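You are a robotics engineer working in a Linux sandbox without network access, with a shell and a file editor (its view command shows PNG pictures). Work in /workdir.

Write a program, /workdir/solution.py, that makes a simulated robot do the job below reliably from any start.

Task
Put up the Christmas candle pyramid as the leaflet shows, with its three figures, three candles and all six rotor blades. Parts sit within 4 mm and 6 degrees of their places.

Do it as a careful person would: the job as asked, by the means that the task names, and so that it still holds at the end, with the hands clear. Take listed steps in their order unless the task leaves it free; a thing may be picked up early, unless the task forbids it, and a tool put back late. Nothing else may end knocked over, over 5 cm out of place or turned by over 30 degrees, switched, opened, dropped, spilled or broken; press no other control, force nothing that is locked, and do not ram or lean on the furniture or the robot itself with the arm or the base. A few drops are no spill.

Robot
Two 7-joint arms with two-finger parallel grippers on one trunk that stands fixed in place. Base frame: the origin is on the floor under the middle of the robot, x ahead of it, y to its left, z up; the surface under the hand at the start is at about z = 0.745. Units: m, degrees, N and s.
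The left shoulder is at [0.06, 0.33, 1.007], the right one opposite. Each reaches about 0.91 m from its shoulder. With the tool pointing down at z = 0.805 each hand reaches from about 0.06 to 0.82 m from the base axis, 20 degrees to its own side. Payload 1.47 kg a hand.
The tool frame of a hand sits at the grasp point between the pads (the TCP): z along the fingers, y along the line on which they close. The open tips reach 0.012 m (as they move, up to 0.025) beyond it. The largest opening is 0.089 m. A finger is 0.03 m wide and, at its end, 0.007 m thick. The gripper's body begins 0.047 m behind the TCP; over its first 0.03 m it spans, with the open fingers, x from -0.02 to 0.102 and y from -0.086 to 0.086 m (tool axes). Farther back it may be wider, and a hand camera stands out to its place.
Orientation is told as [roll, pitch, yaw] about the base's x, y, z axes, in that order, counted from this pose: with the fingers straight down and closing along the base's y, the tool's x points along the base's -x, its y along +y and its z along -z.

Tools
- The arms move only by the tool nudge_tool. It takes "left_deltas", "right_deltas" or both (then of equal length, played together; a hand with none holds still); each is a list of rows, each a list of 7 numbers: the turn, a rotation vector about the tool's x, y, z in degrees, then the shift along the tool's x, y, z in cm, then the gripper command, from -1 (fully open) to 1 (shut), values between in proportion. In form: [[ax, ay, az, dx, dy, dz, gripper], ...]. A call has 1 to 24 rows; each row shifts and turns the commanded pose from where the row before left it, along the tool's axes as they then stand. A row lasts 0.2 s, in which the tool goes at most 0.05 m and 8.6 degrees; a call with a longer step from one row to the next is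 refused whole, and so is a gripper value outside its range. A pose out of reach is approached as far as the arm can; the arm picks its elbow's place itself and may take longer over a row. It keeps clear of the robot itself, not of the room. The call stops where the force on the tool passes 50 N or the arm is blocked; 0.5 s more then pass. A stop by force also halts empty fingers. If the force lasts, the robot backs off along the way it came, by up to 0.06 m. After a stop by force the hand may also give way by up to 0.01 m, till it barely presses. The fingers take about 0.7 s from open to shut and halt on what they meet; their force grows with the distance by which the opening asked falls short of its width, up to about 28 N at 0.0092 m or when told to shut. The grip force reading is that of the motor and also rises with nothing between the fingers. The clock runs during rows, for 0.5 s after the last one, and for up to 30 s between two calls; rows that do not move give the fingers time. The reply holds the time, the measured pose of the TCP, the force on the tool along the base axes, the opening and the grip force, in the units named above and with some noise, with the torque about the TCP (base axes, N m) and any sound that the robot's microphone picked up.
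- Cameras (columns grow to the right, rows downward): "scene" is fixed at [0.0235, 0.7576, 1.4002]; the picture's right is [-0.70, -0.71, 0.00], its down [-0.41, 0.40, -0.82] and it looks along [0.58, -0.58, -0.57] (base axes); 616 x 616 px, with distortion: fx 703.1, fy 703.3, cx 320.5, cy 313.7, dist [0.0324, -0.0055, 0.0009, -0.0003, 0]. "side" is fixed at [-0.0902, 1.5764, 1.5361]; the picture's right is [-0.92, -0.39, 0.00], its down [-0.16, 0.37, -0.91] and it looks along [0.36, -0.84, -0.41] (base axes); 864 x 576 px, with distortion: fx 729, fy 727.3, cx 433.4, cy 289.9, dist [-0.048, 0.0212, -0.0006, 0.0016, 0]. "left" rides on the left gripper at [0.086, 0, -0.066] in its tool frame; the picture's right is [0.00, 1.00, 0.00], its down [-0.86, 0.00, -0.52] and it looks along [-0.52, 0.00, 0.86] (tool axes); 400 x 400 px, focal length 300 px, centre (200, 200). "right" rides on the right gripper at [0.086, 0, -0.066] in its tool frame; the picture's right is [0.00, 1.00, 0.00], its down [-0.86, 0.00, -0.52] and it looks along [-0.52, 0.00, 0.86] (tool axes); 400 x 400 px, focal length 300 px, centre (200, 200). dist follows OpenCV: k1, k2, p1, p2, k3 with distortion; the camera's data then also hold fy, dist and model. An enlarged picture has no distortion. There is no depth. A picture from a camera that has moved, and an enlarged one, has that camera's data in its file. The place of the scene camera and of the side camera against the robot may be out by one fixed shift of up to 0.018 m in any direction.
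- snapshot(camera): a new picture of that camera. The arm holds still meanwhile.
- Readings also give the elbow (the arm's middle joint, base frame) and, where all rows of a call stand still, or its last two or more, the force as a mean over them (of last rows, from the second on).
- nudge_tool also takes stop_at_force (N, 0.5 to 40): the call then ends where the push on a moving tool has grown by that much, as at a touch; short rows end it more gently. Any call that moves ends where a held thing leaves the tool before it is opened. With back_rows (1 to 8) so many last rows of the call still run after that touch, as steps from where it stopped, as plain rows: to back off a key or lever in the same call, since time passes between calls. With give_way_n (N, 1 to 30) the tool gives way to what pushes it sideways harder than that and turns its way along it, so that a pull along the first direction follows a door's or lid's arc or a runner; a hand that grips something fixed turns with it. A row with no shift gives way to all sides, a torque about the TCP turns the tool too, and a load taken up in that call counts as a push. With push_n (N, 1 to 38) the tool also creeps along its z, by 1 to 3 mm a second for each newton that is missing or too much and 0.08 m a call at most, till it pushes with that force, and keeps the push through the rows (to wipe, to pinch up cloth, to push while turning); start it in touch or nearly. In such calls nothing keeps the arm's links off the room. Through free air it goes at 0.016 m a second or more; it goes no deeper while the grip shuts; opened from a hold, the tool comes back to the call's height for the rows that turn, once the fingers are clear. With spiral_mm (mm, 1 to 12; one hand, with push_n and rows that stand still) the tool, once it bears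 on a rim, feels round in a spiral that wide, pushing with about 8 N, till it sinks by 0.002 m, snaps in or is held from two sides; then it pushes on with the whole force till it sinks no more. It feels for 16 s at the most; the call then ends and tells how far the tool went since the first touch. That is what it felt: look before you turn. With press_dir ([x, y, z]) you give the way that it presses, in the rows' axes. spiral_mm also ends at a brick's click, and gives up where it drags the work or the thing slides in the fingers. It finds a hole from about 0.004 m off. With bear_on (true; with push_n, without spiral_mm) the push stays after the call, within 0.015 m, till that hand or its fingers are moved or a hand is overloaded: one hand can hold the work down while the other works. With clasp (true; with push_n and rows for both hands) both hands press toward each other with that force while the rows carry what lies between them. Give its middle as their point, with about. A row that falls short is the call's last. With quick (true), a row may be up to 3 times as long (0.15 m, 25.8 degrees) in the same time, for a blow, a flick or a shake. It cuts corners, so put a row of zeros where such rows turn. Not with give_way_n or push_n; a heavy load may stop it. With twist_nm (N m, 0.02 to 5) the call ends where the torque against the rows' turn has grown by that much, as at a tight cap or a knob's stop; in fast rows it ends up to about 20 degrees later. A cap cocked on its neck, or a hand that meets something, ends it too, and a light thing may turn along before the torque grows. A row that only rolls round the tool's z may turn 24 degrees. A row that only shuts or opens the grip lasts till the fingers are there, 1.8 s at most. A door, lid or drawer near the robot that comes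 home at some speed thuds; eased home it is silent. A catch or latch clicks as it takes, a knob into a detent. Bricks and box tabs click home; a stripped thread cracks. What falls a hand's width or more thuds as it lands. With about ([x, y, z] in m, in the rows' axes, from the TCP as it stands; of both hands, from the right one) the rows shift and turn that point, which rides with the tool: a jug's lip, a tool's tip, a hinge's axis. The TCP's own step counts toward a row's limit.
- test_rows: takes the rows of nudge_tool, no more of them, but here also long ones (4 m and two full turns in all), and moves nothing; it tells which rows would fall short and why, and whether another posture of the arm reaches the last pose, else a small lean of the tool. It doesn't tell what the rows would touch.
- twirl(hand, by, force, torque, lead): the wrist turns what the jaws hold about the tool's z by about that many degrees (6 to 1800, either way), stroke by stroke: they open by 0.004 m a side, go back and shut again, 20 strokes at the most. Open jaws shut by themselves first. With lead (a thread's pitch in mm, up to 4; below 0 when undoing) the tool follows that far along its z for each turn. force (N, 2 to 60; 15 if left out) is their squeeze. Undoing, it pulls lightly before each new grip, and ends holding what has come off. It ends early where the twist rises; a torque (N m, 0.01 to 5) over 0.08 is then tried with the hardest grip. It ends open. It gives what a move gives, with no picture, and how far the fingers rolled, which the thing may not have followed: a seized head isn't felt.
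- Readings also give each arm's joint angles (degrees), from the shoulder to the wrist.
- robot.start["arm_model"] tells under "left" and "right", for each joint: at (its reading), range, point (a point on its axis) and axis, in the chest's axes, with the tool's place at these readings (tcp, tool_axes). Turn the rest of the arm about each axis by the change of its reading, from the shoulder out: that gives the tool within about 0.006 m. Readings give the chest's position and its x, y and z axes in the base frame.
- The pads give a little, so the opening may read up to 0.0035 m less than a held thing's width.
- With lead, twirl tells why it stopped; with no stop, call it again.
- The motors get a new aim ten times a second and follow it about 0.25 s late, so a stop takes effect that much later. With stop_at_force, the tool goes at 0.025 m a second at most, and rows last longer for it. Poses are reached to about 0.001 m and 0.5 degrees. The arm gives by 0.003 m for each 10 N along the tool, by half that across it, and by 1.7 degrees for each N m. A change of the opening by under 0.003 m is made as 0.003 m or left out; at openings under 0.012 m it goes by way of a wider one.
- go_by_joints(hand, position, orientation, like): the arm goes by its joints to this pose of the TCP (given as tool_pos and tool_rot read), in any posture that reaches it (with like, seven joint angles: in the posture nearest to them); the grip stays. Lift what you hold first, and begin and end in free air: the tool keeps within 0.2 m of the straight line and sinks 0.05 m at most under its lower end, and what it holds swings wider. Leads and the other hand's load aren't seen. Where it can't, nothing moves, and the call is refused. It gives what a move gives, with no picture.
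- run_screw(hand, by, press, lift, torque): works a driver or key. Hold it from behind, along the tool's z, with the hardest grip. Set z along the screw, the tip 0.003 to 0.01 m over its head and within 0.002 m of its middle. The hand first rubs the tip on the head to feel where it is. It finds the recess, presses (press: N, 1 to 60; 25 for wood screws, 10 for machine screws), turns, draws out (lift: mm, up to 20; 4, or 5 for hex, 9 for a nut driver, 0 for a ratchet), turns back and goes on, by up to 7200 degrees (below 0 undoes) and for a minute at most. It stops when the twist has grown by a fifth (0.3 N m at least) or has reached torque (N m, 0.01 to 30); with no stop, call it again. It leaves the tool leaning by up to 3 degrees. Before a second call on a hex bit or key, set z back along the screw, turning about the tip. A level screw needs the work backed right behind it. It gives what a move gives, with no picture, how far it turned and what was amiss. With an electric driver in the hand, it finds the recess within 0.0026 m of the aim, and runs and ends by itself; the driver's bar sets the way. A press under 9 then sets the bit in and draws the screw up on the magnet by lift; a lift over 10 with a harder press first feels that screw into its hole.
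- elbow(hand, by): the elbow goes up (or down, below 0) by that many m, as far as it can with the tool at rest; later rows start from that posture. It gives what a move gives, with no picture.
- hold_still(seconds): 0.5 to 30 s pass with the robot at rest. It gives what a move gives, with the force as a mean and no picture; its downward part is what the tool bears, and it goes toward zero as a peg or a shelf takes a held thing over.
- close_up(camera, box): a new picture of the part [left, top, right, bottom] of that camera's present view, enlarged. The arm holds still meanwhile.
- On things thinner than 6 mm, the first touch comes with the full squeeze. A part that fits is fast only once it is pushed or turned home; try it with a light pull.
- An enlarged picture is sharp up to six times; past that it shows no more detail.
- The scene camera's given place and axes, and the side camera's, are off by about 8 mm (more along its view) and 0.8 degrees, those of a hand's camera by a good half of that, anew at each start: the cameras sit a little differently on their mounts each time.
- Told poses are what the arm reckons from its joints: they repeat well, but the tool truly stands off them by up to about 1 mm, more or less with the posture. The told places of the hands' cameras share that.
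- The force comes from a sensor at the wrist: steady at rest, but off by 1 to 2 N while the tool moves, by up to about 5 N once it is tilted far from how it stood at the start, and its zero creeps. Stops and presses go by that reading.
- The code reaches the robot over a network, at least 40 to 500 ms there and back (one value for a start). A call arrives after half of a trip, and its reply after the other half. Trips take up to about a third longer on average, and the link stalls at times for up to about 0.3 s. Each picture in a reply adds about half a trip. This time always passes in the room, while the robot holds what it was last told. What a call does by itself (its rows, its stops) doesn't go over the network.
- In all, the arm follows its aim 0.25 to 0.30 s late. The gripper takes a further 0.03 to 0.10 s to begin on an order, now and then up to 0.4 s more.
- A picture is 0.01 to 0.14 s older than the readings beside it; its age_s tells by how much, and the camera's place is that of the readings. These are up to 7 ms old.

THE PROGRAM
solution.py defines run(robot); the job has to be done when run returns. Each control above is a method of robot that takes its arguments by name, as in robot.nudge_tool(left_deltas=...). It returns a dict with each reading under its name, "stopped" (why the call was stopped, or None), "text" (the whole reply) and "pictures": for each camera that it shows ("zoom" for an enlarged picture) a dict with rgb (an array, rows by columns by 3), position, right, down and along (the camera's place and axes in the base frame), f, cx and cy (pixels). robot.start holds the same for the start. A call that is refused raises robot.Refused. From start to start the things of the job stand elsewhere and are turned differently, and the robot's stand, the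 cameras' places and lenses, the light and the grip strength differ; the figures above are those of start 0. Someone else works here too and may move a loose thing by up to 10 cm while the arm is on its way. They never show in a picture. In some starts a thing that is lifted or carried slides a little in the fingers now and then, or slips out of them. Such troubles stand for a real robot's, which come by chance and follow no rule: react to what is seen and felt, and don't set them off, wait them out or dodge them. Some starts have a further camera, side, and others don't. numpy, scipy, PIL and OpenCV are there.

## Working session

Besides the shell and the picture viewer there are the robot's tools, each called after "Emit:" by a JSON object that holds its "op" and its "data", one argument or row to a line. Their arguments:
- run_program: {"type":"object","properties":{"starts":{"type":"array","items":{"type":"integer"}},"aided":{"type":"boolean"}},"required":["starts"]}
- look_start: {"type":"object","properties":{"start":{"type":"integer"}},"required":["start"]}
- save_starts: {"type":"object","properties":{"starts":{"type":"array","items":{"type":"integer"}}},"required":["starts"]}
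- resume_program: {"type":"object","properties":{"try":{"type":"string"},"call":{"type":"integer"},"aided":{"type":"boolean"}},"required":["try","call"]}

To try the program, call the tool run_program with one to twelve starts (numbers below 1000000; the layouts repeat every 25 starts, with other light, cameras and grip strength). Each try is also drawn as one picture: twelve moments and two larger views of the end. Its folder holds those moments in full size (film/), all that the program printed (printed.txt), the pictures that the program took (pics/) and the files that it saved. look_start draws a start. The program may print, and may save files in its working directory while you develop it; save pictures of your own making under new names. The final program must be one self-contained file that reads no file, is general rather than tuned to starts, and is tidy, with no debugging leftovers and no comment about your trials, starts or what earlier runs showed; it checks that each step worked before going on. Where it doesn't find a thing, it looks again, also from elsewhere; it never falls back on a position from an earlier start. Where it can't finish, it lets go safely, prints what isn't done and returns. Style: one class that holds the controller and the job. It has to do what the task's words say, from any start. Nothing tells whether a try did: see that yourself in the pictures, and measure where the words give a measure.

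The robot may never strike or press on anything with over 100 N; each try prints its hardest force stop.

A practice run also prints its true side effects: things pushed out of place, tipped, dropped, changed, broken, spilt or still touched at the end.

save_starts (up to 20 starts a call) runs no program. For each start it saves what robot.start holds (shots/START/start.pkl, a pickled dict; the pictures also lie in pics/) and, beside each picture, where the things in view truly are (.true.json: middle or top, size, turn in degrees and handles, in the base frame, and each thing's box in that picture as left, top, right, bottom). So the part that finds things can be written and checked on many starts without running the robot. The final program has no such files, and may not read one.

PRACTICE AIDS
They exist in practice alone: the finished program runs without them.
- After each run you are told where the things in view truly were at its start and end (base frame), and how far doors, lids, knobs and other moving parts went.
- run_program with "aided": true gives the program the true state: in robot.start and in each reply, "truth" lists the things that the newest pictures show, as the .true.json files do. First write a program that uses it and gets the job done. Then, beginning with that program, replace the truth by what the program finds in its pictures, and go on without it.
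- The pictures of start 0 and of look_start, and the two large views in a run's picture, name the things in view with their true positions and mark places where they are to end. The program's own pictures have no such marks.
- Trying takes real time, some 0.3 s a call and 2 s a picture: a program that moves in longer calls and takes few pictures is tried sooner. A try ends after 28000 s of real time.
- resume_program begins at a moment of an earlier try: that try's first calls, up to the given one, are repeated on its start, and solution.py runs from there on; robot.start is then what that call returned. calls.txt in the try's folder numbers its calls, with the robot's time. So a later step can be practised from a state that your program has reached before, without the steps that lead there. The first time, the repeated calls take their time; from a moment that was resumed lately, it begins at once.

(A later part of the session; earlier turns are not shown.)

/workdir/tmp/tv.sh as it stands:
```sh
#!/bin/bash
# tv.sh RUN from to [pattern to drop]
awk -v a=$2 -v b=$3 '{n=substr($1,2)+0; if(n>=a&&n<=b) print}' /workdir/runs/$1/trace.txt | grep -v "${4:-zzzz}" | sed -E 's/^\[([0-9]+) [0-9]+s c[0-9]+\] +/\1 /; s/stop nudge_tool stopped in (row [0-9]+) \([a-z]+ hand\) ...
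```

View /workdir/runs/032_start92/film.png

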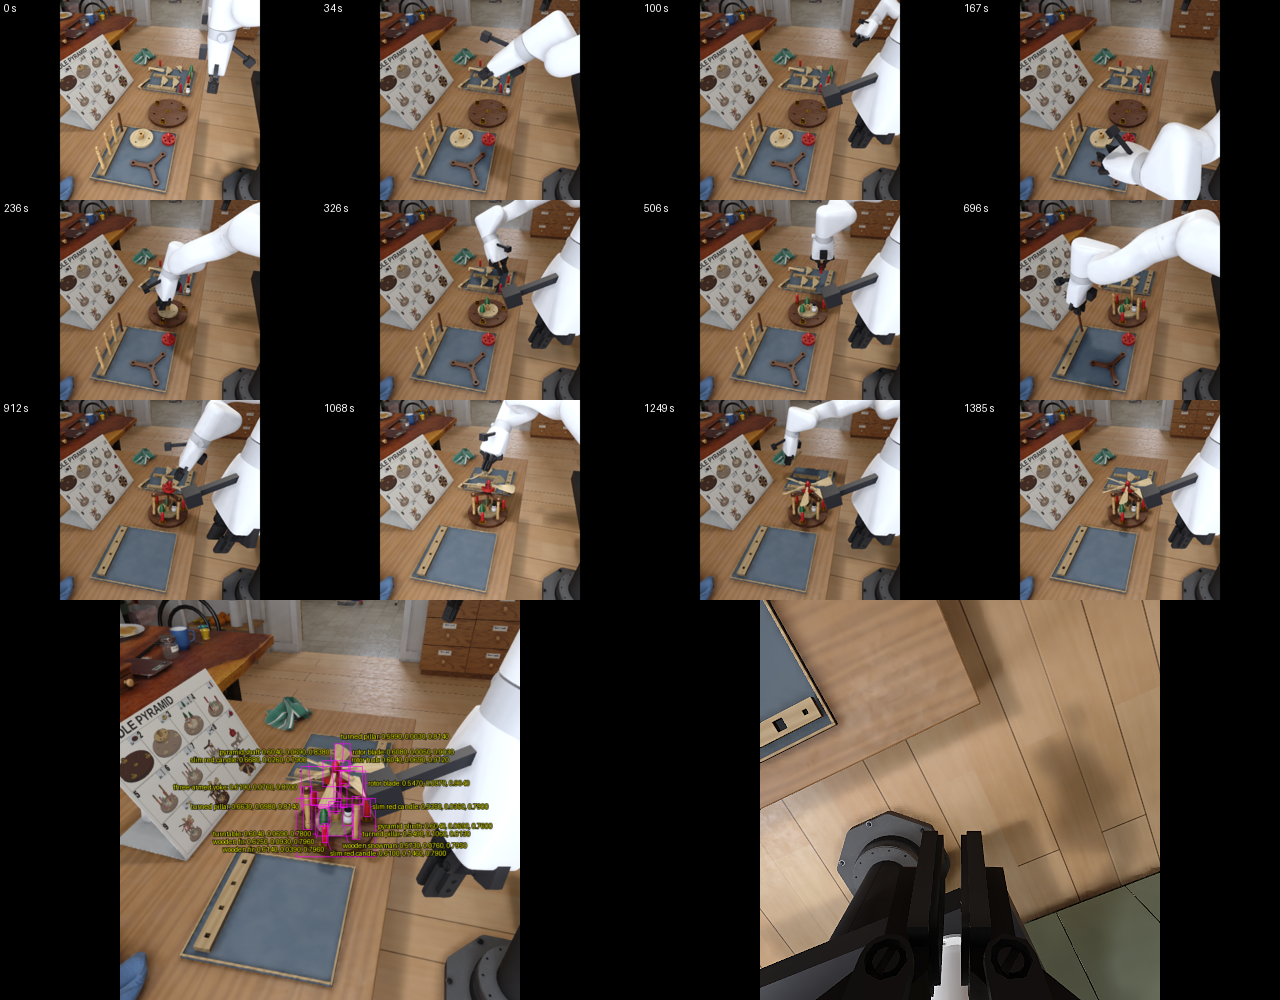

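```bash
cd /workdir && W=190 tmp/tv.sh 032_start92 548 590 'detect\|appraise' | head -40; ls runs/032_start69/film | tail -4; cat > tmp/ends.py <<'EOF'
import sys,glob,cv2,numpy as np,re
out=[]
for r in sys.argv[1:]:
    fs=sorted(glob.glob(f'/workdir/runs/{r}/film/*'))
    f=[x for x in fs if 'end' not in x.split('/')[-1] and 'large' not in x][-1]
    im=cv2.imread(f); print(f,im.shape)
    out.append(im)
cv2.imwrite('/workdir/tmp/a.png',np.hstack(out))
EOF
ls runs/032_start69/film
```

```text
550 touch row 19 [[0.7, -0.7, 1.2]]
551 inserted True 1.7 -1.9 -0.7 -0.3 -0.0 0.1 F [ 0.5 -0.6 7.2]
551 pecks [[1.4, -1.1, -0.2], [1.7, -1.9, -0.7]]
551 letgo gap 0.0155 F [ 0.5 -0.6 7.2]
554 fit#206 hub p [116] sup 0.76 by [ 0.1 0.1 -0.5] [-0.2 -0.1 1.4] -> 602.0 70.0 888.2 0.2 0.1 65.8
554 VERIFIED hub True
554 TAKE blade 808.0 -103.8 751.6 -63.5 -2.1 -107.7 right cost 11.9 w13 s4 az76 lean43 STOP 599.5 -62.3 758.4 -32.0 10.0 180.0
562 fit#207 blade p [117] sup 0.86 by [ 0.8 0.8 -0.4] [0.2 1.8 0.6] -> 808.2 -102.9 750.9 -65.3 -2.5 -107.0
562 fit#208 blade p [117] sup 0.85 by [-0. -0.2 0. ] [-0.2 0.6 0. ] -> 808.1 -103.1 751.2 -65.8 -2.9 -107.0
564 fit#209 blade p [117, 118] sup 0.83 by [ 0.2 -0.2 -0.3] [0.7 1.2 0.1] -> 808.2 -103.2 751.2 -67.1 -2.5 -106.9
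564 fit#210 blade p [117, 118] sup 0.83 by [-0. -0. -0.] [ 0. 0.1 -0. ] -> 808.2 -103.2 751.2 -67.2 -2.5 -106.9
564 fit#211 blade p [117, 118] sup 0.66 by [-0. -0. 0.1] [0.5 0.2 0.1] -> 817.4 -105.8 755.7 112.5 -2.1 -106.8
564 SETBACK in move : the right arm found no free way
564 TAKE blade 810.9 -303.2 762.2 -33.0 8.1 -173.1 right cost 3.0 w9 s4 az50 lean46 
568 fit#212 blade p [119] sup 0.90 by [ 0.1 0.1 -0.9] [ 0.8 -1.1 0.1] -> 810.9 -303.1 762.3 -33.7 9.2 -173.2
568 fit#213 blade p [119] sup 0.90 by [-0. -0.2 -0. ] [ 0. -0.7 -0.2] -> 810.8 -303.4 763.4 -33.6 9.9 -173.4
570 fit#214 blade p [119, 120] sup 0.91 by [ 0. 0.2 -0.9] [-1. 0.2 0.1] -> 810.9 -303.1 762.2 -32.6 9.6 -173.1
570 fit#215 blade p [119, 120] sup 0.81 by [ 0.1 -0.4 -0. ] [ 0.3 -0.4 -0.3] -> 811.0 -303.8 763.6 -32.9 10.0 -173.5
570 fit#216 blade p [119, 120] sup 0.92 by [-0.1 0.4 -1. ] [-0.2 0.4 0.3] -> 810.9 -303.1 762.3 -32.7 9.6 -173.1
570 fit#217 blade p [119, 120] sup 0.82 by [-0.1 0.4 -0.9] [-0.4 0.3 0.3] -> 810.1 -308.9 771.0 147.5 9.6 -173.2
577 dF [ 0.2 0.2 -0.1]
577 lifted gap 0.0093 F [0.4 0.2 1.4]
582 fit#218 hub p [121] sup 0.83 by [ 2. -4.3 0.6] [-0.8 -0.6 0. ] -> 605.9 68.3 888.8 -0.7 -0.4 5.8
582 fit#219 hub p [121] sup 0.41 by [ 2.9 -3.6 0.6] [-0.4 -0.1 -4.1] -> 605.7 68.4 888.8 -0.2 0.1 21.6
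582 fit#220 hub p [121] sup 0.43 by [ 3.5 -2.6 0.6] [-0.1 -0.4 4.9] -> 605.9 68.5 888.8 -0.2 -0.1 50.7
582 fit#221 hub p [121] sup 0.82 by [ 3.6 -1.4 0.6] [-0.5 -0.7 0. ] -> 605.9 68.3 888.8 -0.6 0.2 65.8
582 fit#222 hub p [121] sup 0.42 by [ 3.4 -0.4 0.6] [ 0.1 -0.2 -4. ] -> 605.7 68.4 888.8 0.0 -0.0 81.8
582 fit#223 hub p [121] sup 0.45 by [2.9 0.6 0.6] [ 0.1 -0.2 4.3] -> 605.8 68.5 888.8 -0.1 -0.0 110.0
582 fit#224 hub p [121] sup 0.83 by [1.9 1.4 0.6] [-0.1 -0.5 0. ] -> 605.9 68.4 888.8 -0.1 0.4 125.8
582 fit#225 hub p [121] sup 0.85 by [ 0.5 -1.8 0.1] [-0.5 -0.4 0. ] -> 605.9 68.3 889.0 -0.5 -0.3 5.8
582 fit#226 hub p [121] sup 0.42 by [ 0.6 -1.8 0.1] [-0.1 0.1 -4.1] -> 605.7 68.4 889.1 -0.1 0.1 21.6
582 fit#227 hub p [121] sup 0.45 by [ 0.7 -1.6 0.1] [-0. 0. 4.9] -> 605.8 68.5 889.1 -0.0 0.0 50.7
582 fit#228 hub p [121] sup 0.83 by [ 0.7 -1.5 0.1] [-0.4 -0.4 0. ] -> 605.9 68.4 889.1 -0.6 0.2 65.8
582 fit#229 hub p [121] sup 0.43 by [ 0.6 -1.4 0.1] [-0. 0.1 -3.8] -> 605.7 68.5 889.1 0.1 0.0 82.0
582 fit#230 hub p [121] sup 0.46 by [ 0.6 -1.3 0.1] [-0. 0.1 4.4] -> 605.8 68.5 889.0 0.1 -0.0 110.2
582 fit#231 hub p [121] sup 0.83 by [ 0.4 -1.2 0.1] [-0.3 -0.3 0.1] -> 605.9 68.4 889.0 -0.1 0.5 125.8
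583 fit#232 blade p [122] sup 0.73 by [ 0.4 0.3 -0.2] [-0.5 -0.2 -0.1] -> 548.0 87.0 948.7 0.3 0.0 -174.4
583 fit#233 blade p [122] sup 0.70 by [-2.2 0.1 0.1] [-1.1 10.4 -0.3] -> 544.1 86.5 940.7 -0.1 -10.5 -174.6
585 fit#234 hub p [121, 123] sup 0.77 by [-0.1 -0.2 -0.3] [ 0.4 0.2 -0.1] -> 605.7 68.3 888.7 -0.1 -0.2 5.7
587 fit#235 blade p [124] sup 0.67 by [ 0.1 0.5 -0.2] [-0.4 -0.3 -0.4] -> 587.9 66.9 921.4 0.2 0.4 -174.7
08_867s.png
09_1014s.png
10_1187s.png
11_1381s.png
00_0s.png
01_34s.png
02_68s.png
03_135s.png
04_225s.png
05_315s.png
06_481s.png
07_663s.png
08_867s.png
09_1014s.png
10_1187s.png
11_1381s.png
```

```bash
cd /workdir && cat > tmp/ends.py <<'EOF'
import sys,glob,cv2,numpy as np
out=[]
for r in sys.argv[1:]:
    im=cv2.imread(sorted(glob.glob(f'/workdir/runs/{r}/film/*'))[-1])
    f=im.astype(int); red=((f[...,2]>120)&(f[...,2]>2.2*f[...,1])&(f[...,2]>2.2*f[...,0])).astype(np.float32)
    red[:120]=0
    v,u=np.unravel_index(np.argmax(cv2.GaussianBlur(red,(0,0),25)),red.shape)
    u,v=np.clip(u,100,im.shape[1]-100),np.clip(v,115,im.shape[0]-85)
    c=cv2.resize(im[v-115:v+85,u-100:u+100],None,fx=2.4,fy=2.4,interpolation=cv2.INTER_CUBIC)
    cv2.putText(c,r,(5,20),0,0.7,(255,255,255),2); out.append(c)
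cv2.imwrite('/workdir/tmp/a.png',np.hstack(out))
EOF
python3 tmp/ends.py 032_start92 032_start69 032_start72 032_start98
```

```text
(no output)
```

View /workdir/tmp/a.png

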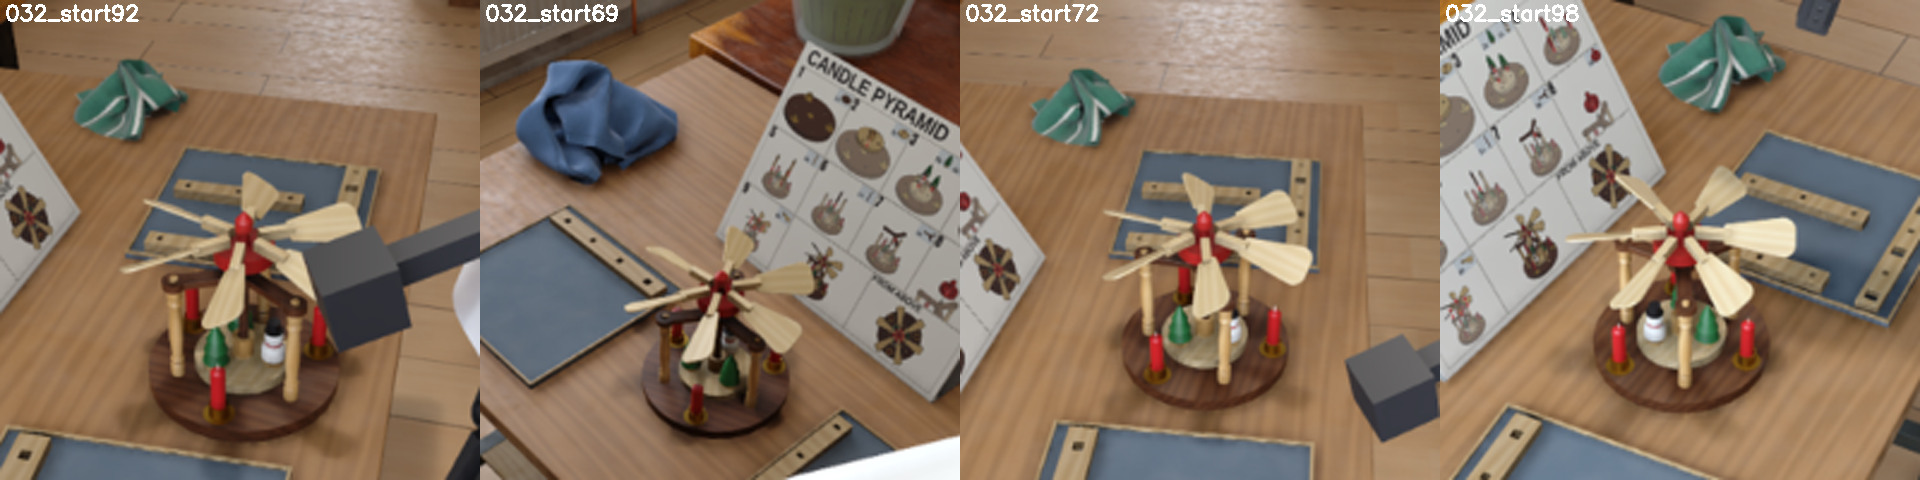

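Emit:
{"op": "run_program", "data": {
  "starts": [74,78,79,80],
  "aided": true
}}

```text
start 74: the program ran to its end; ended at 1586 s after 893 calls; force stops 0; side effects: none; picture: runs/033_start74/film.png
truly, at the start (base frame, m): pyramid plinth middle [0.642, 0.103, 0.76], turned -22.0 degrees; turntable middle [0.624, 0.304, 0.768], turned 85.0 degrees; wooden snowman middle [0.496, -0.113, 0.781], turned -90.0 degrees; wooden fir middle [0.455, -0.155, 0.775], turned 112.0 degrees; wooden fir middle [0.687, -0.294, 0.781], turned 105.0 degrees; slim red candle middle [0.496, -0.072, 0.778], turned -90.0 degrees; turned pillar middle [0.7, 0.465, 0.815], turned -90.0 degrees; slim red candle middle [0.475, -0.268, 0.78], turned 163.0 degrees; turned pillar middle [0.7, 0.405, 0.815], turned -90.0 degrees; slim red candle middle [0.475, -0.201, 0.779], turned -77.0 degrees; turned pillar middle [0.7, 0.345, 0.815], turned -90.0 degrees; pyramid shaft middle [0.7, 0.285, 0.812], turned -90.0 degrees; three-armed yoke middle [0.575, 0.434, 0.755], turned 179.0 degrees; rotor hub middle [0.512, 0.295, 0.774], turned -90.0 degrees; rotor blade middle [0.698, -0.113, 0.767], turned -90.0 degrees; rotor blade middle [0.776, -0.235, 0.755], turned 128.0 degrees
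truly, at the end (base frame, m): pyramid plinth middle [0.643, 0.103, 0.76], turned -22.0 degrees; turntable middle [0.643, 0.103, 0.78], turned 90.0 degrees; wooden snowman middle [0.675, 0.103, 0.795], turned -15.0 degrees; wooden fir middle [0.627, 0.131, 0.796], turned 54.0 degrees; wooden fir middle [0.627, 0.076, 0.796], turned 164.0 degrees; slim red candle middle [0.613, 0.032, 0.79], turned -67.0 degrees; turned pillar middle [0.577, 0.094, 0.814], turned -97.0 degrees; slim red candle middle [0.595, 0.164, 0.79], turned -54.0 degrees; turned pillar middle [0.668, 0.164, 0.814], turned -98.0 degrees; slim red candle middle [0.719, 0.113, 0.79], turned -172.0 degrees; turned pillar middle [0.683, 0.05, 0.814], turned -97.0 degrees; pyramid shaft middle [0.643, 0.103, 0.838], turned -59.0 degrees; three-armed yoke middle [0.653, 0.089, 0.87], turned -142.0 degrees; rotor hub middle [0.643, 0.103, 0.912], turned -35.0 degrees; rotor blade middle [0.637, 0.039, 0.903], turned -95.0 degrees; rotor blade middle [0.585, 0.075, 0.903], turned -155.0 degrees
Setback: the snowman did not go in.
The pyramid is up.

start 78: the program ran to its end; ended at 1525 s after 841 calls; force stops 0; side effects: none; picture: runs/033_start78/film.png
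truly, at the start (base frame, m): pyramid plinth middle [0.625, 0.05, 0.76], turned 67.0 degrees; turntable middle [0.658, 0.253, 0.768], turned -90.0 degrees; wooden snowman middle [0.469, -0.122, 0.756], turned -71.0 degrees; wooden fir middle [0.546, -0.246, 0.782], turned -90.0 degrees; wooden fir middle [0.505, -0.337, 0.775], turned 91.0 degrees; slim red candle middle [0.507, -0.191, 0.772], turned 17.0 degrees; turned pillar middle [0.75, 0.415, 0.815], turned -90.0 degrees; slim red candle middle [0.578, -0.193, 0.778], turned 175.0 degrees; turned pillar middle [0.75, 0.355, 0.815], turned -90.0 degrees; slim red candle middle [0.546, -0.287, 0.778], turned -90.0 degrees; turned pillar middle [0.75, 0.295, 0.815], turned -90.0 degrees; pyramid shaft middle [0.75, 0.235, 0.812], turned -90.0 degrees; three-armed yoke middle [0.605, 0.373, 0.755], turned -90.0 degrees; rotor hub middle [0.562, 0.245, 0.774], turned -90.0 degrees; rotor blade middle [0.748, -0.163, 0.767], turned -90.0 degrees; rotor blade middle [0.808, -0.14, 0.752], turned 78.0 degrees
truly, at the end (base frame, m): pyramid plinth middle [0.625, 0.05, 0.76], turned 67.0 degrees; turntable middle [0.625, 0.049, 0.78], turned -105.0 degrees; wooden snowman middle [0.648, 0.072, 0.795], turned -57.0 degrees; wooden fir middle [0.634, 0.019, 0.796], turned -105.0 degrees; wooden fir middle [0.594, 0.057, 0.796], turned 125.0 degrees; slim red candle middle [0.616, 0.126, 0.79], turned 21.0 degrees; turned pillar middle [0.633, -0.016, 0.814], turned -99.0 degrees; slim red candle middle [0.564, 0.003, 0.79], turned -180.0 degrees; turned pillar middle [0.678, 0.089, 0.813], turned -98.0 degrees; slim red candle middle [0.696, 0.02, 0.79], turned -83.0 degrees; turned pillar middle [0.564, 0.076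, 0.814], turned -84.0 degrees; pyramid shaft middle [0.625, 0.049, 0.838], turned -108.0 degrees; three-armed yoke middle [0.638, 0.06, 0.87], turned -53.0 degrees; rotor hub middle [0.625, 0.05, 0.912], turned -89.0 degrees; rotor blade middle [0.626, -0.014, 0.904], turned -89.0 degrees; rotor blade middle [0.569, 0.08, 0.903], turned 151.0 degrees
The pyramid is up.

start 79: the program ran to its end; ended at 1523 s after 956 calls; force stops 0; side effects: none; picture: runs/033_start79/film.png
truly, at the start (base frame, m): pyramid plinth middle [0.681, 0.05, 0.76], turned -21.0 degrees; turntable middle [0.608, 0.253, 0.768], turned -90.0 degrees; wooden snowman middle [0.496, -0.163, 0.781], turned -90.0 degrees; wooden fir middle [0.435, -0.241, 0.756], turned -92.0 degrees; wooden fir middle [0.496, -0.328, 0.782], turned -90.0 degrees; slim red candle middle [0.496, -0.122, 0.778], turned -90.0 degrees; turned pillar middle [0.7, 0.415, 0.815], turned -90.0 degrees; slim red candle middle [0.457, -0.193, 0.772], turned 77.0 degrees; turned pillar middle [0.7, 0.355, 0.815], turned -90.0 degrees; slim red candle middle [0.496, -0.287, 0.778], turned -90.0 degrees; turned pillar middle [0.7, 0.295, 0.815], turned -90.0 degrees; pyramid shaft middle [0.7, 0.235, 0.812], turned -90.0 degrees; three-armed yoke middle [0.555, 0.373, 0.755], turned -90.0 degrees; rotor hub middle [0.512, 0.245, 0.774], turned -90.0 degrees; rotor blade middle [0.799, -0.318, 0.752], turned -33.0 degrees; rotor blade middle [0.698, -0.285, 0.767], turned -90.0 degrees
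truly, at the end (base frame, m): pyramid plinth middle [0.681, 0.05, 0.76], turned -21.0 degrees; turntable middle [0.681, 0.049, 0.78], turned -94.0 degrees; wooden snowman middle [0.695, 0.021, 0.795], turned -80.0 degrees; wooden fir middle [0.699, 0.076, 0.796], turned 160.0 degrees; wooden fir middle [0.65, 0.051, 0.796], turned 12.0 degrees; slim red candle middle [0.633, 0.11, 0.79], turned -171.0 degrees; turned pillar middle [0.615, 0.039, 0.814], turned -96.0 degrees; slim red candle middle [0.757, 0.061, 0.79], turned -16.0 degrees; turned pillar middle [0.705, 0.111, 0.813], turned -96.0 degrees; slim red candle middle [0.653, -0.022, 0.79], turned -21.0 degrees; turned pillar middle [0.722, -0.002, 0.814], turned -112.0 degrees; pyramid shaft middle [0.681, 0.049, 0.838], turned -132.0 degrees; three-armed yoke middle [0.691, 0.037, 0.87], turned -141.0 degrees; rotor hub middle [0.681, 0.049, 0.912], turned -99.0 degrees; rotor blade middle [0.731, 0.009, 0.903], turned -39.0 degrees; rotor blade middle [0.741, 0.072, 0.904], turned 21.0 degrees
Setback: the pillar did not go in.
Setback: the blade lies otherwise than it seemed.
Setback: the blade did not go in.
The pyramid is up.

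start 80: the program ran to its end; ended at 2510 s after 1505 calls; force stops 1, the hardest at 50 N; side effects: none; picture: runs/033_start80/film.png
truly, at the start (base frame, m): pyramid plinth middle [0.571, 0.04, 0.76], turned 77.0 degrees; turntable middle [0.627, 0.253, 0.768], turned -94.0 degrees; wooden snowman middle [0.541, -0.409, 0.756], turned -160.0 degrees; wooden fir middle [0.496, -0.246, 0.782], turned -90.0 degrees; wooden fir middle [0.444, -0.335, 0.757], turned -34.0 degrees; slim red candle middle [0.518, -0.161, 0.778], turned -115.0 degrees; turned pillar middle [0.73, 0.408, 0.815], turned -94.0 degrees; slim red candle middle [0.519, -0.126, 0.778], turned 55.0 degrees; turned pillar middle [0.726, 0.348, 0.815], turned -94.0 degrees; slim red candle middle [0.576, -0.363, 0.772], turned -73.0 degrees; turned pillar middle [0.722, 0.288, 0.815], turned -94.0 degrees; pyramid shaft middle [0.717, 0.228, 0.812], turned -94.0 degrees; three-armed yoke middle [0.582, 0.377, 0.755], turned -94.0 degrees; rotor hub middle [0.53, 0.252, 0.774], turned -94.0 degrees; rotor blade middle [0.698, -0.163, 0.767], turned -90.0 degrees; rotor blade middle [0.796, -0.305, 0.752], turned -52.0 degrees
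truly, at the end (base frame, m): pyramid plinth middle [0.571, 0.04, 0.76], turned 77.0 degrees; turntable middle [0.571, 0.04, 0.78], turned -10.0 degrees; wooden snowman middle [0.601, 0.051, 0.795], turned -84.0 degrees; wooden fir middle [0.565, 0.009, 0.796], turned -146.0 degrees; wooden fir middle [0.546, 0.06, 0.796], turned -64.0 degrees; slim red candle middle [0.518, -0.017, 0.79], turned -118.0 degrees; turned pillar middle [0.589, -0.023, 0.813], turned -118.0 degrees; slim red candle middle [0.646, 0.023, 0.79], turned 75.0 degrees; turned pillar middle [0.616, 0.088, 0.814], turned -88.0 degrees; slim red candle middle [0.548, 0.114, 0.79], turned -95.0 degrees; turned pillar middle [0.506, 0.055, 0.813], turned -74.0 degrees; pyramid shaft middle [0.571, 0.04, 0.838], turned -99.0 degrees; three-armed yoke middle [0.581, 0.051, 0.87], turned -43.0 degrees; rotor hub middle [0.571, 0.04, 0.912], turned -114.0 degrees; rotor blade middle [0.608, -0.012, 0.903], turned -54.0 degrees; rotor blade middle [0.598, 0.098, 0.904], turned 66.0 degrees
Setback: the right arm was stopped on its way.
Setback: the snowman is not where it should be.
Setback: the snowman did not go in.
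Setback: the pillar did not go in.
The pyramid is up.
```

```bash
cd /workdir; for s in 80; do echo == $s; grep -n "SETBACK\|SHOVE\|WRIGGLE\|PUTDOWN\|LOSE\|SOUND\|PRESS\|LOOK AGAIN\|SPIN\|REFUSED\|TAKE\|SEARCH\|CHECK\|ENTER\|   stop .* over\|50 N" runs/033_start$s/trace.txt | cut -c1-190; tail -1 runs/033_start$s/trace.txt; done
```

```text
== 80
3:[28 31s c6] SEARCH ['plinth', 'frame tray', 'blade tray', 'leaflet', 'turntable', 'hub', 'yoke', 'blade', 'candle', 'fir', 'snowman', 'pillar', 'shaft'] 0
5:[57 72s c17]   ENTER [('plinth', 0.31, 572, 39, 746, 0)] 
7:[57 84s c22]   ENTER [('frame t', 0.34, 625, 325, 745, 0)] 
9:[57 98s c29]   ENTER [('blade t', 0.29, 601, -226, 745, 0)] 
11:[57 105s c33]   ENTER [('leaflet', 0.38, 826, 1, 746, 0)] 
13:[86 165s c44]   ENTER [('blade', 0.33, 699, -118, 765, 3)] 
14:[86 165s c44]   ENTER [('blade', 0.26, 632, -118, 767, 4)] 
15:[86 166s c44]   ENTER [('blade', 0.22, 567, -118, 766, 3)] 
16:[86 166s c45]   ENTER [('shaft', 0.17, 718, 227, 750, 0)] 
17:[86 166s c45]   ENTER [('blade', 0.17, 566, -239, 766, 4)] 
18:[86 167s c45]   ENTER [('fir', 0.11, 496, -246, 753, 1)] 
19:[86 167s c45]   ENTER [('pillar', 0.09, 728, 347, 751, 1)] 
20:[86 167s c45]   ENTER [('pillar', 0.08, 732, 408, 751, 1)] 
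21:[86 168s c46]   ENTER [('pillar', 0.06, 724, 287, 751, 1)] 
23:[86 179s c51]   ENTER [('turntab', 0.32, 627, 252, 751, 1)] 
25:[86 195s c59]   ENTER [('hub', 0.22, 531, 251, 751, 0)] 
27:[86 216s c70]   ENTER [('yoke', 0.23, 566, 377, 750, 0)] 
29:[86 228s c76]   ENTER [('blade', 0.33, 768, -271, 756, 33)] 
30:[86 229s c76]   ENTER [('blade', 0.29, 629, -292, 761, 34)] 
32:[86 240s c82]   ENTER [('candle', 0.24, 519, -127, 752, 1)] 
33:[86 240s c82]   ENTER [('candle', 0.23, 518, -162, 752, 0)] 
34:[86 241s c83]   ENTER [('candle', 0.19, 576, -363, 745, 1)] 
37:[86 251s c89]   ENTER [('snowman', 0.19, 539, -381, 760, 98)] 
46:[129 338s c104] SEARCH ['fir'] 0
65:[225 502s c145] TAKE turntable 627.5 251.8 750.7 -0.6 0.0 56.0 right cost 1.0 w22 s4 az40 lean30 
85:[253 554s c150] TAKE snowman 538.9 -380.6 760.1 -98.4 26.3 -178.3 right cost 2.9 w20 s4 az95 lean38 camlow 
113:[286 614s c158]    REFUSED go_by_joints it found no way there; nothing moved {'position': [0.464, 0.05, 0.856], 'orientation': [-3.561, 37.129, -152.933], 'like': [47.221, 15.026, -11.62
114:[290 619s c158]    REFUSED go_by_joints it found no way there; nothing moved {'position': [0.534, 0.073, 0.925], 'orientation': [0.945, 60.113, -160.311], 'like': [61.31, 16.335, -20.056
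115:[294 624s c158]    REFUSED go_by_joints it found no way there; nothing moved {'position': [0.534, 0.073, 0.835], 'orientation': [0.991, 60.082, -160.298], 'like': [61.926, 27.927, -18.85
117:[296 628s c158] SETBACK in swing : the right arm was stopped on its way
149:[325 681s c164] LOOK AGAIN snowman
151:[339 697s c165] LOSE snowman
152:[339 697s c165] SETBACK in look_again : the snowman is not where it should be
153:[339 697s c165] SEARCH ['fir', 'snowman'] 1
159:[352 719s c172]   ENTER [('snowman', 0.14, 748, 120, 761, 94)] 
165:[352 727s c181] CHECK ASSEMBLY
177:[365 753s c183] TAKE snowman 748.0 120.1 760.8 173.0 86.2 21.4 left cost 3.2 w20 s4 az28 lean19 camlow 
218:[431 868s c192] SETBACK in place : the snowman did not go in
252:[463 943s c201] TAKE fir 496.3 -245.9 752.5 0.5 0.7 -0.0 left cost 1.3 w24 s4 az-45 lean14 
281:[495 991s c207] SEARCH ['fir'] 0
302:[607 1195s c263] SEARCH ['fir'] 0
323:[717 1404s c323] SEARCH ['fir'] 0
330:[787 1537s c350]   ENTER [('fir', 0.09, 473, -335, 770, 111)] 
331:[787 1538s c350] TAKE fir 472.7 -334.6 770.2 -172.4 68.5 10.4 left cost 4.8 w24 s4 az2 lean66 
361:[827 1607s c358] TAKE candle 519.2 -127.1 752.5 0.7 0.5 102.2 left cost 0.8 w14 s4 az-95 lean16 
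389:[859 1668s c368] TAKE candle 518.1 -161.7 752.2 0.5 0.1 93.8 left cost 0.8 w14 s4 az-43 lean15 
411:[888 1712s c372] TAKE candle 576.5 -362.8 744.7 -0.3 0.7 -124.7 right cost 1.1 w14 s4 az99 lean16 
446:[952 1826s c384] TAKE pillar 727.5 347.2 751.3 -0.2 -0.6 -4.2 left cost 1.0 w14 s4 az-5 lean16 
468:[985 1876s c389] TAKE pillar 732.0 407.7 751.1 0.1 -0.6 -4.2 left cost 0.7 w14 s4 az11 lean16 
492:[1024 1939s c393] TAKE pillar 723.8 286.9 751.1 -0.4 -1.0 -4.3 left cost 0.7 w14 s4 az-6 lean16 
514:[1066 1999s c396] SETBACK in place : the pillar did not go in
539:[1089 2045s c402] TAKE shaft 718.0 227.4 749.9 -0.1 -0.2 -4.2 left cost 0.7 w10 s4 az-5 lean15 
566:[1122 2102s c406] TAKE yoke 566.3 377.1 749.8 -0.1 -0.0 -4.3 left cost 4.6 w16 s4 az176 lean25 camlow 
590:[1155 2163s c414] TAKE hub 531.0 251.0 750.6 0.0 0.0 145.8 left cost 0.9 w16 s4 az101 lean15 
609:[1186 2223s c427] TAKE blade 767.7 -271.1 756.3 -32.2 8.2 -51.6 right cost 8.4 w13 s4 az-58 lean17 STOP 471.2 165.3 758.4 -32.0 10.0 0.0
617:[1203 2251s c428] PUTDOWN blade
620:[1211 2268s c430] TAKE blade 471.2 165.6 760.5 -32.0 9.7 -0.2 left cost 3.1 w9 s4 az-128 lean40 camlow 
677:[1254 2364s c453] TAKE blade 628.9 -292.2 761.4 -32.6 8.9 -94.3 right cost 7.6 w13 s4 az-116 lean7 STOP 471.2 165.3 758.4 -32.0 10.0 0.0
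686:[1269 2392s c454] PUTDOWN blade
689:[1277 2409s c456] TAKE blade 471.1 165.1 764.9 -32.2 9.7 -0.0 left cost 2.3 w9 s4 az-127 lean40 camlow 
740:[1311 2482s c470] TAKE blade 698.6 -117.8 765.4 -2.3 2.2 -89.9 right cost 4.1 w9 s4 az92 lean47 
795:[1354 2566s c484] TAKE blade 632.2 -117.7 766.9 -2.7 3.3 -89.6 right cost 3.1 w9 s4 az93 lean48 
851:[1395 2663s c500] TAKE blade 566.6 -117.7 766.5 -1.6 2.6 -89.9 right cost 4.0 w9 s4 az92 lean48 
909:[1440 2766s c520] TAKE blade 566.5 -239.4 766.4 -2.6 2.8 -90.1 right cost 3.6 w9 s4 az-94 lean32 
957:[1474 2845s c537] CHECK ASSEMBLY
971:[1488 2872s c543] CHECK ROTOR
[1502 2905s c552] end
```

```bash
cd /workdir && sed -n 37,66p runs/033_start80/trace.txt | cut -c1-220; echo ...; sed -n 85,165p runs/033_start80/trace.txt | grep -v "turntable p" | cut -c1-250
```

```text
[86 251s c89]   ENTER [('snowman', 0.19, 539, -381, 760, 98)] 
[86 252s c91]   detect fir [8, 22] [(0.09, 473, -334, 770, 113), (0.06, 812, -538, 751, 60)]
[86 254s c93]   detect fir [8, 22] [(0.08, 473, -334, 770, 112), (0.06, 804, -504, 771, 8)]
[102 291s c95]   appraise [('fir', 0.08, 472, -334, 771, 112)]
[102 292s c96]   detect fir [23, 24] [(0.08, 473, -335, 770, 111), (0.03, 467, -342, 745, 62)]
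[115 315s c99]   appraise [('fir', 0.02, 803, -505, 774, 5)]
[115 316s c100]   detect fir [25, 26] [(0.03, 822, -546, 744, 59), (0.03, 781, -519, 750, 66)]
[129 337s c102]   appraise [('fir', 0.02, 815, -537, 752, 61)]
[129 338s c104]   detect fir [27, 28] [(0.03, 858, -545, 754, 68), (0.03, 826, -526, 751, 63)]
[129 338s c104] SEARCH ['fir'] 0
[186 420s c117]   racks []
[186 422s c119]   detect fir [29, 43] [(0.07, 814, -541, 746, 65), (0.04, 803, -526, 774, 58)]
[186 424s c121]   detect fir [29, 43] [(0.07, 805, -527, 775, 61)]
[186 426s c123]   detect fir [29, 43] [(0.06, 815, -539, 750, 61), (0.05, 810, -544, 752, 81)]
[198 446s c125]   appraise [('fir', 0.01, 815, -538, 747, 57)]
[198 447s c126]   detect fir [44, 45] [(0.03, 829, -530, 746, 60), (0.03, 857, -545, 755, 70)]
[213 468s c129]   appraise [('fir', 0.02, 811, -544, 753, 79)]
[213 470s c130]   detect fir [46, 47] [(0.03, 861, -539, 751, 61), (0.03, 827, -522, 753, 63)]
[225 488s c131]   fit#0 frame tray p [48, 49, 50] sup 0.76 by [-1.5  0.6  0.6] [-0.1  0.1 -0. ] -> 623.7 325.1 745.4 -0.0 0.1 -4.2
[225 488s c131]   fit#1 blade tray p [48, 49, 50] sup 0.87 by [-2.   0.6  0.3] [ 0.   0.1 -0. ] -> 599.0 -225.1 745.6 0.3 0.1 -0.0
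[225 488s c131]   fit#2 blade tray p [48, 49, 50] sup 0.72 by [-0.2  1.2 -0. ] [-0.1  0.1 -0.2] -> 598.7 -223.9 751.2 0.1 0.1 -0.2
[225 492s c135]   racks []
[225 493s c136]   detect fir [48, 50] [(0.01, 490, -183, 797, 111), (0.01, 489, -184, 777, 62)]
[225 494s c137]   detect fir [48, 50] [(0.01, 492, -198, 759, 59), (0.01, 487, -174, 778, 71)]
[225 496s c139]   detect fir [48, 50] [(0.01, 490, -194, 767, 64), (0.01, 487, -178, 784, 65)]
[225 498s c140]   detect fir [48, 50] [(0.01, 551, 127, 765, 77), (0.01, 581, -4, 784, 113)]
[225 499s c142]   detect fir [48, 50] [(0.01, 571, -48, 775, 111), (0.0, 522, -7, 775, 69)]
[225 502s c145]   detect fir [48, 50] []
[225 502s c145] TAKE turntable 627.5 251.8 750.7 -0.6 0.0 56.0 right cost 1.0 w22 s4 az40 lean30 
[229 516s c146]   fit#3 turntable p [51] sup 0.80 by [-0.8  0.9  0.6] [ 0.6  0.3 -0.2] -> 626.6 252.9 751.3 -0.0 -0.3 55.7
...
[253 554s c150] TAKE snowman 538.9 -380.6 760.1 -98.4 26.3 -178.3 right cost 2.9 w20 s4 az95 lean38 camlow 
[260 563s c150]   fit#13 snowman p [58] sup 0.83 by [-0.4 -2.3 -1.6] [-2.4 -0.3 -0.1] -> 538.5 -382.7 757.2 -95.8 26.5 -177.2
[260 563s c150]   fit#14 snowman p [58] sup 0.87 by [ 0.2 -1.2 -0. ] [-0.8 -0.2 -0.1] -> 538.7 -383.9 758.3 -94.9 26.6 -177.0
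[262 566s c151]   fit#15 snowman p [58, 59] sup 0.84 by [-0.3  1.3 -2. ] [-0.4 -0.1  0.1] -> 538.4 -382.6 756.1 -94.4 26.7 -176.6
[262 566s c151]   fit#16 snowman p [58, 59] sup 0.61 by [ 0.3 -1.5 -0. ] [ 0.3  0.1 -0.3] -> 538.9 -384.1 758.2 -94.7 26.6 -177.1
[269 575s c151]   dF [ 0.1  0.2 -0.2]
[269 575s c151]   lifted gap 0.0204 F [ 0.  -0.3 -0.2]
[276 590s c153]   fit#24 snowman p [61] sup 0.27 by [-0.3 -0.2 -0.1] [-0.7 -0.5  0.3] -> 558.5 -51.2 808.5 -0.5 -0.9 -28.6
[276 590s c154]   fit#25 snowman p [61] sup 0.87 by [-1.7 -0.9 -0.8] [0.4 0.1 0.3] -> 556.8 -51.3 807.8 0.2 0.1 -28.6
[276 590s c154]   SLID?
[284 606s c155]   fit#26 finger p [62] sup 0.64 by [-0.3  0.3  1.5] [-0. -0.  0.] -> 0.0 -0.1 1.3 -0.0 -0.0 0.0
[284 606s c155]   fit#27 snowman p [61, 62] sup 0.84 by [-1.6 -0.8 -1.8] [0.2 0.3 0.2] -> 556.9 -51.3 806.8 -0.0 0.2 -28.8
[284 607s c155]   fit#28 snowman p [61, 62] sup 0.82 by [0.8 0.8 0.1] [  8.1 -11.3   0.1] -> 556.9 -51.3 806.8 -0.0 0.2 -28.9
[284 607s c156]   fit#29 snowman p [61, 62] sup 0.84 by [-3.4 -2.1 -4.3] [-7.6 11.8  0.2] -> 556.9 -51.3 806.9 0.0 0.2 -28.8
[284 607s c156]   fit#30 snowman p [61, 62] sup 0.25 by [ 0.6 -0.1  2.5] [-3.3  3.2  0.2] -> 540.5 -64.1 813.1 -32.0 13.7 -33.1
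[284 607s c156]   fit#31 snowman p [61, 62] sup 0.24 by [ 3.3  2.1 -5.1] [ 0.1 -0.9 -0.1] -> 577.6 -38.0 813.5 27.7 -13.9 -32.3
[284 607s c156]   fit#32 snowman p [61, 62] sup 0.63 by [-3.1  2.  -2.2] [6.  4.1 3.2] -> 557.5 -53.3 806.8 -1.3 -1.6 -41.3
[284 608s c156]   fit#33 snowman p [61, 62] sup 0.83 by [-2.6  1.  -1.9] [4.  2.7 2.2] -> 556.9 -51.4 806.8 -0.1 0.2 -34.5
[284 608s c156]   fit#34 snowman p [61, 62] sup 0.82 by [-0.3 -2.4 -1.8] [-3.3 -2.4 -1.6] -> 556.9 -51.3 806.8 0.0 0.3 -22.8
[284 608s c157]   fit#35 snowman p [61, 62] sup 0.80 by [ 1.2 -3.8 -2.1] [-6.5 -5.5 -3.6] -> 556.9 -51.2 806.8 0.1 0.3 -16.9
[284 608s c157]   MEASURED 2 -1.2 -1.4 -1.8 0.1 0.4 0.2
[286 614s c158]    REFUSED go_by_joints it found no way there; nothing moved {'position': [0.464, 0.05, 0.856], 'orientation': [-3.561, 37.129, -152.933], 'like': [47.221, 15.026, -11.629, 128.121, -83.099, -0.55, 92.016]}
[290 619s c158]    REFUSED go_by_joints it found no way there; nothing moved {'position': [0.534, 0.073, 0.925], 'orientation': [0.945, 60.113, -160.311], 'like': [61.31, 16.335, -20.056, 117.911, -118.588, 19.625, 136.59]}
[294 624s c158]    REFUSED go_by_joints it found no way there; nothing moved {'position': [0.534, 0.073, 0.835], 'orientation': [0.991, 60.082, -160.298], 'like': [61.926, 27.927, -18.851, 116.171, -132.687, 24.778, 156.581]}
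[296 628s c158]    stop nudge_tool stopped in row 4 (right hand): the force on the tool passed its limit  [[-0.8, 0.2, 1.9]]
[296 628s c158] SETBACK in swing : the right arm was stopped on its way
[300 636s c159]   fit#43 snowman p [64] sup 0.15 by [-0.4 -0.3 -0.1] [-0.  -0.1 -0.2] -> 583.2 -6.3 809.1 0.2 -0.4 -44.2
[300 637s c159]   fit#44 snowman p [64] sup 0.28 by [8.5 3.  1.8] [  5.2 -17.5   0.5] -> 600.6 -0.4 812.4 16.1 -9.1 -44.8
[300 637s c159]   SLID?
[308 653s c161]   fit#45 finger p [65] sup 0.53 by [ 1.4 -0.4  1.5] [-0.  0.  0.] -> 1.3 -0.5 1.6 -0.0 0.0 0.0
[308 653s c161]   fit#46 snowman p [64, 65] sup 0.17 by [-1.   0.1  3.6] [ 2.  -2.5  0.2] -> 583.7 -4.9 812.8 3.2 -0.7 -43.8
[308 653s c161]   fit#47 snowman p [64, 65] sup 0.18 by [0.3 0.1 4.7] [-1.6  4.8 -0.2] -> 571.8 -10.0 814.0 -17.0 8.3 -45.5
[308 653s c161]   fit#48 snowman p [64, 65] sup 0.19 by [-0.2  0.1  2.1] [-0.8  3.9  0.1] -> 590.5 -3.0 813.9 9.3 -4.3 -44.1
[308 653s c162]   fit#49 snowman p [64, 65] sup 0.22 by [0.6 0.6 4. ] [ 0.5 -2.1  0.5] -> 564.6 -12.3 814.4 -25.2 11.7 -46.5
[308 654s c162]   fit#50 snowman p [64, 65] sup 0.11 by [-2.  -0.9  0.4] [ 1.8 -5.1 -0.1] -> 602.1 0.3 820.3 32.4 -15.5 -48.3
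[308 654s c162]   fit#51 snowman p [64, 65] sup 0.19 by [6.  3.1 1.8] [-0.1 -6.2  1.1] -> 594.5 -11.1 811.9 2.7 -12.0 -59.2
[308 654s c162]   fit#52 snowman p [64, 65] sup 0.19 by [6.5 2.1 1.4] [ 2.  -5.6  0.1] -> 594.0 -6.9 810.9 4.1 -6.3 -52.1
[308 654s c162]   fit#53 snowman p [64, 65] sup 0.21 by [5.5 1.1 3.3] [ 1.1 -3.6 -0.9] -> 589.1 -0.5 812.7 5.3 1.4 -36.9
[308 654s c163]   fit#54 snowman p [64, 65] sup 0.18 by [ 2.3 -0.7  5.2] [-2.   3.7 -1.2] -> 580.0 -0.2 815.0 1.5 9.4 -29.7
[308 654s c163]   MEASURED 2 0.0 0.0 0.0 0.0 0.0 0.0
[317 667s c164]   fit#56 snowman p [67] sup 0.16 by [-0.3 -0.  -0.1] [ 0.1 -0.   0.1] -> 601.9 51.3 781.3 0.4 0.3 -38.7
[317 668s c164]   fit#57 snowman p [67] sup 0.26 by [5.6 2.6 1.9] [ 1.7 -2.1 -0.1] -> 608.7 54.6 783.4 2.8 -0.3 -39.0
[317 668s c164]   SLID?
[318 669s c164]   insert az23 lean60 seat 601.6 51.2 766.8 0.2 0.1 -39.2 from -0.0 -0.2 12.0 -0.2 -0.1 -0.1 F [ 0.7  0.1 -1.3]
[322 677s c164]   inserted True 0.4 2.1 -5.6 0.3 0.0 -0.1 F [1.6 0.7 4.5]
[322 677s c164]   pecks [[0.4, 0.2, -4.4], [0.4, 2.1, -5.6]]
[322 677s c164]   letgo gap 0.0213 F [1.6 0.7 4.5]
[325 681s c164]   fit#59 snowman p [68] sup 0.03 by [0.7 0.1 0.5] [-0.2  1.2 -0. ] -> 601.6 51.2 767.3 -0.7 0.9 -39.2
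[325 681s c164] LOOK AGAIN snowman
[339 697s c165]   fit#60 snowman p [69, 70] sup 0.12 by [ 2.7 -0.7  1.4] [ 0.6 -3.7 -0. ] -> 606.1 50.8 768.2 3.0 -2.4 -39.3
[339 697s c165] LOSE snowman
[339 697s c165] SETBACK in look_again : the snowman is not where it should be
[339 697s c165] SEARCH ['fir', 'snowman'] 1
[352 712s c166]   fit#61 frame tray p [71, 72, 73] sup 0.78 by [-0.1 -0.2  0.2] [0.  0.1 0.2] -> 623.6 324.9 745.6 -0.0 0.1 -4.1
[352 713s c166]   fit#62 blade tray p [71, 72, 73] sup 0.82 by [ 0.3 -0.1 -0.2] [ 0.   0.1 -0.1] -> 599.2 -225.2 745.4 0.3 0.2 -0.1
[352 716s c170]   racks []
[352 717s c171]   detect fir [71, 73] [(0.01, 700, 196, 781, 94), (0.01, 511, -5, 767, 108)]
[352 719s c172]   detect snowman [71, 73] [(0.14, 748, 120, 761, 94)]
[352 719s c172]   ENTER [('snowman', 0.14, 748, 120, 761, 94)] 
[352 720s c173]   detect fir [71, 73] [(0.0, 512, -21, 774, 115)]
[352 721s c174]   detect fir [71, 73] [(0.01, 506, -22, 792, 119), (0.0, 522, -25, 772, 92)]
[352 722s c176]   detect fir [71, 73] [(0.01, 504, -16, 793, 118), (0.01, 513, -10, 781, 79)]
[352 725s c178]   detect fir [71, 73] [(0.01, 517, -25, 791, 115), (0.0, 507, -6, 777, 119)]
[352 727s c181]   detect fir [71, 73] [(0.01, 526, -30, 759, 70), (0.01, 517, -17, 800, 108)]
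[352 727s c181] CHECK ASSEMBLY
```

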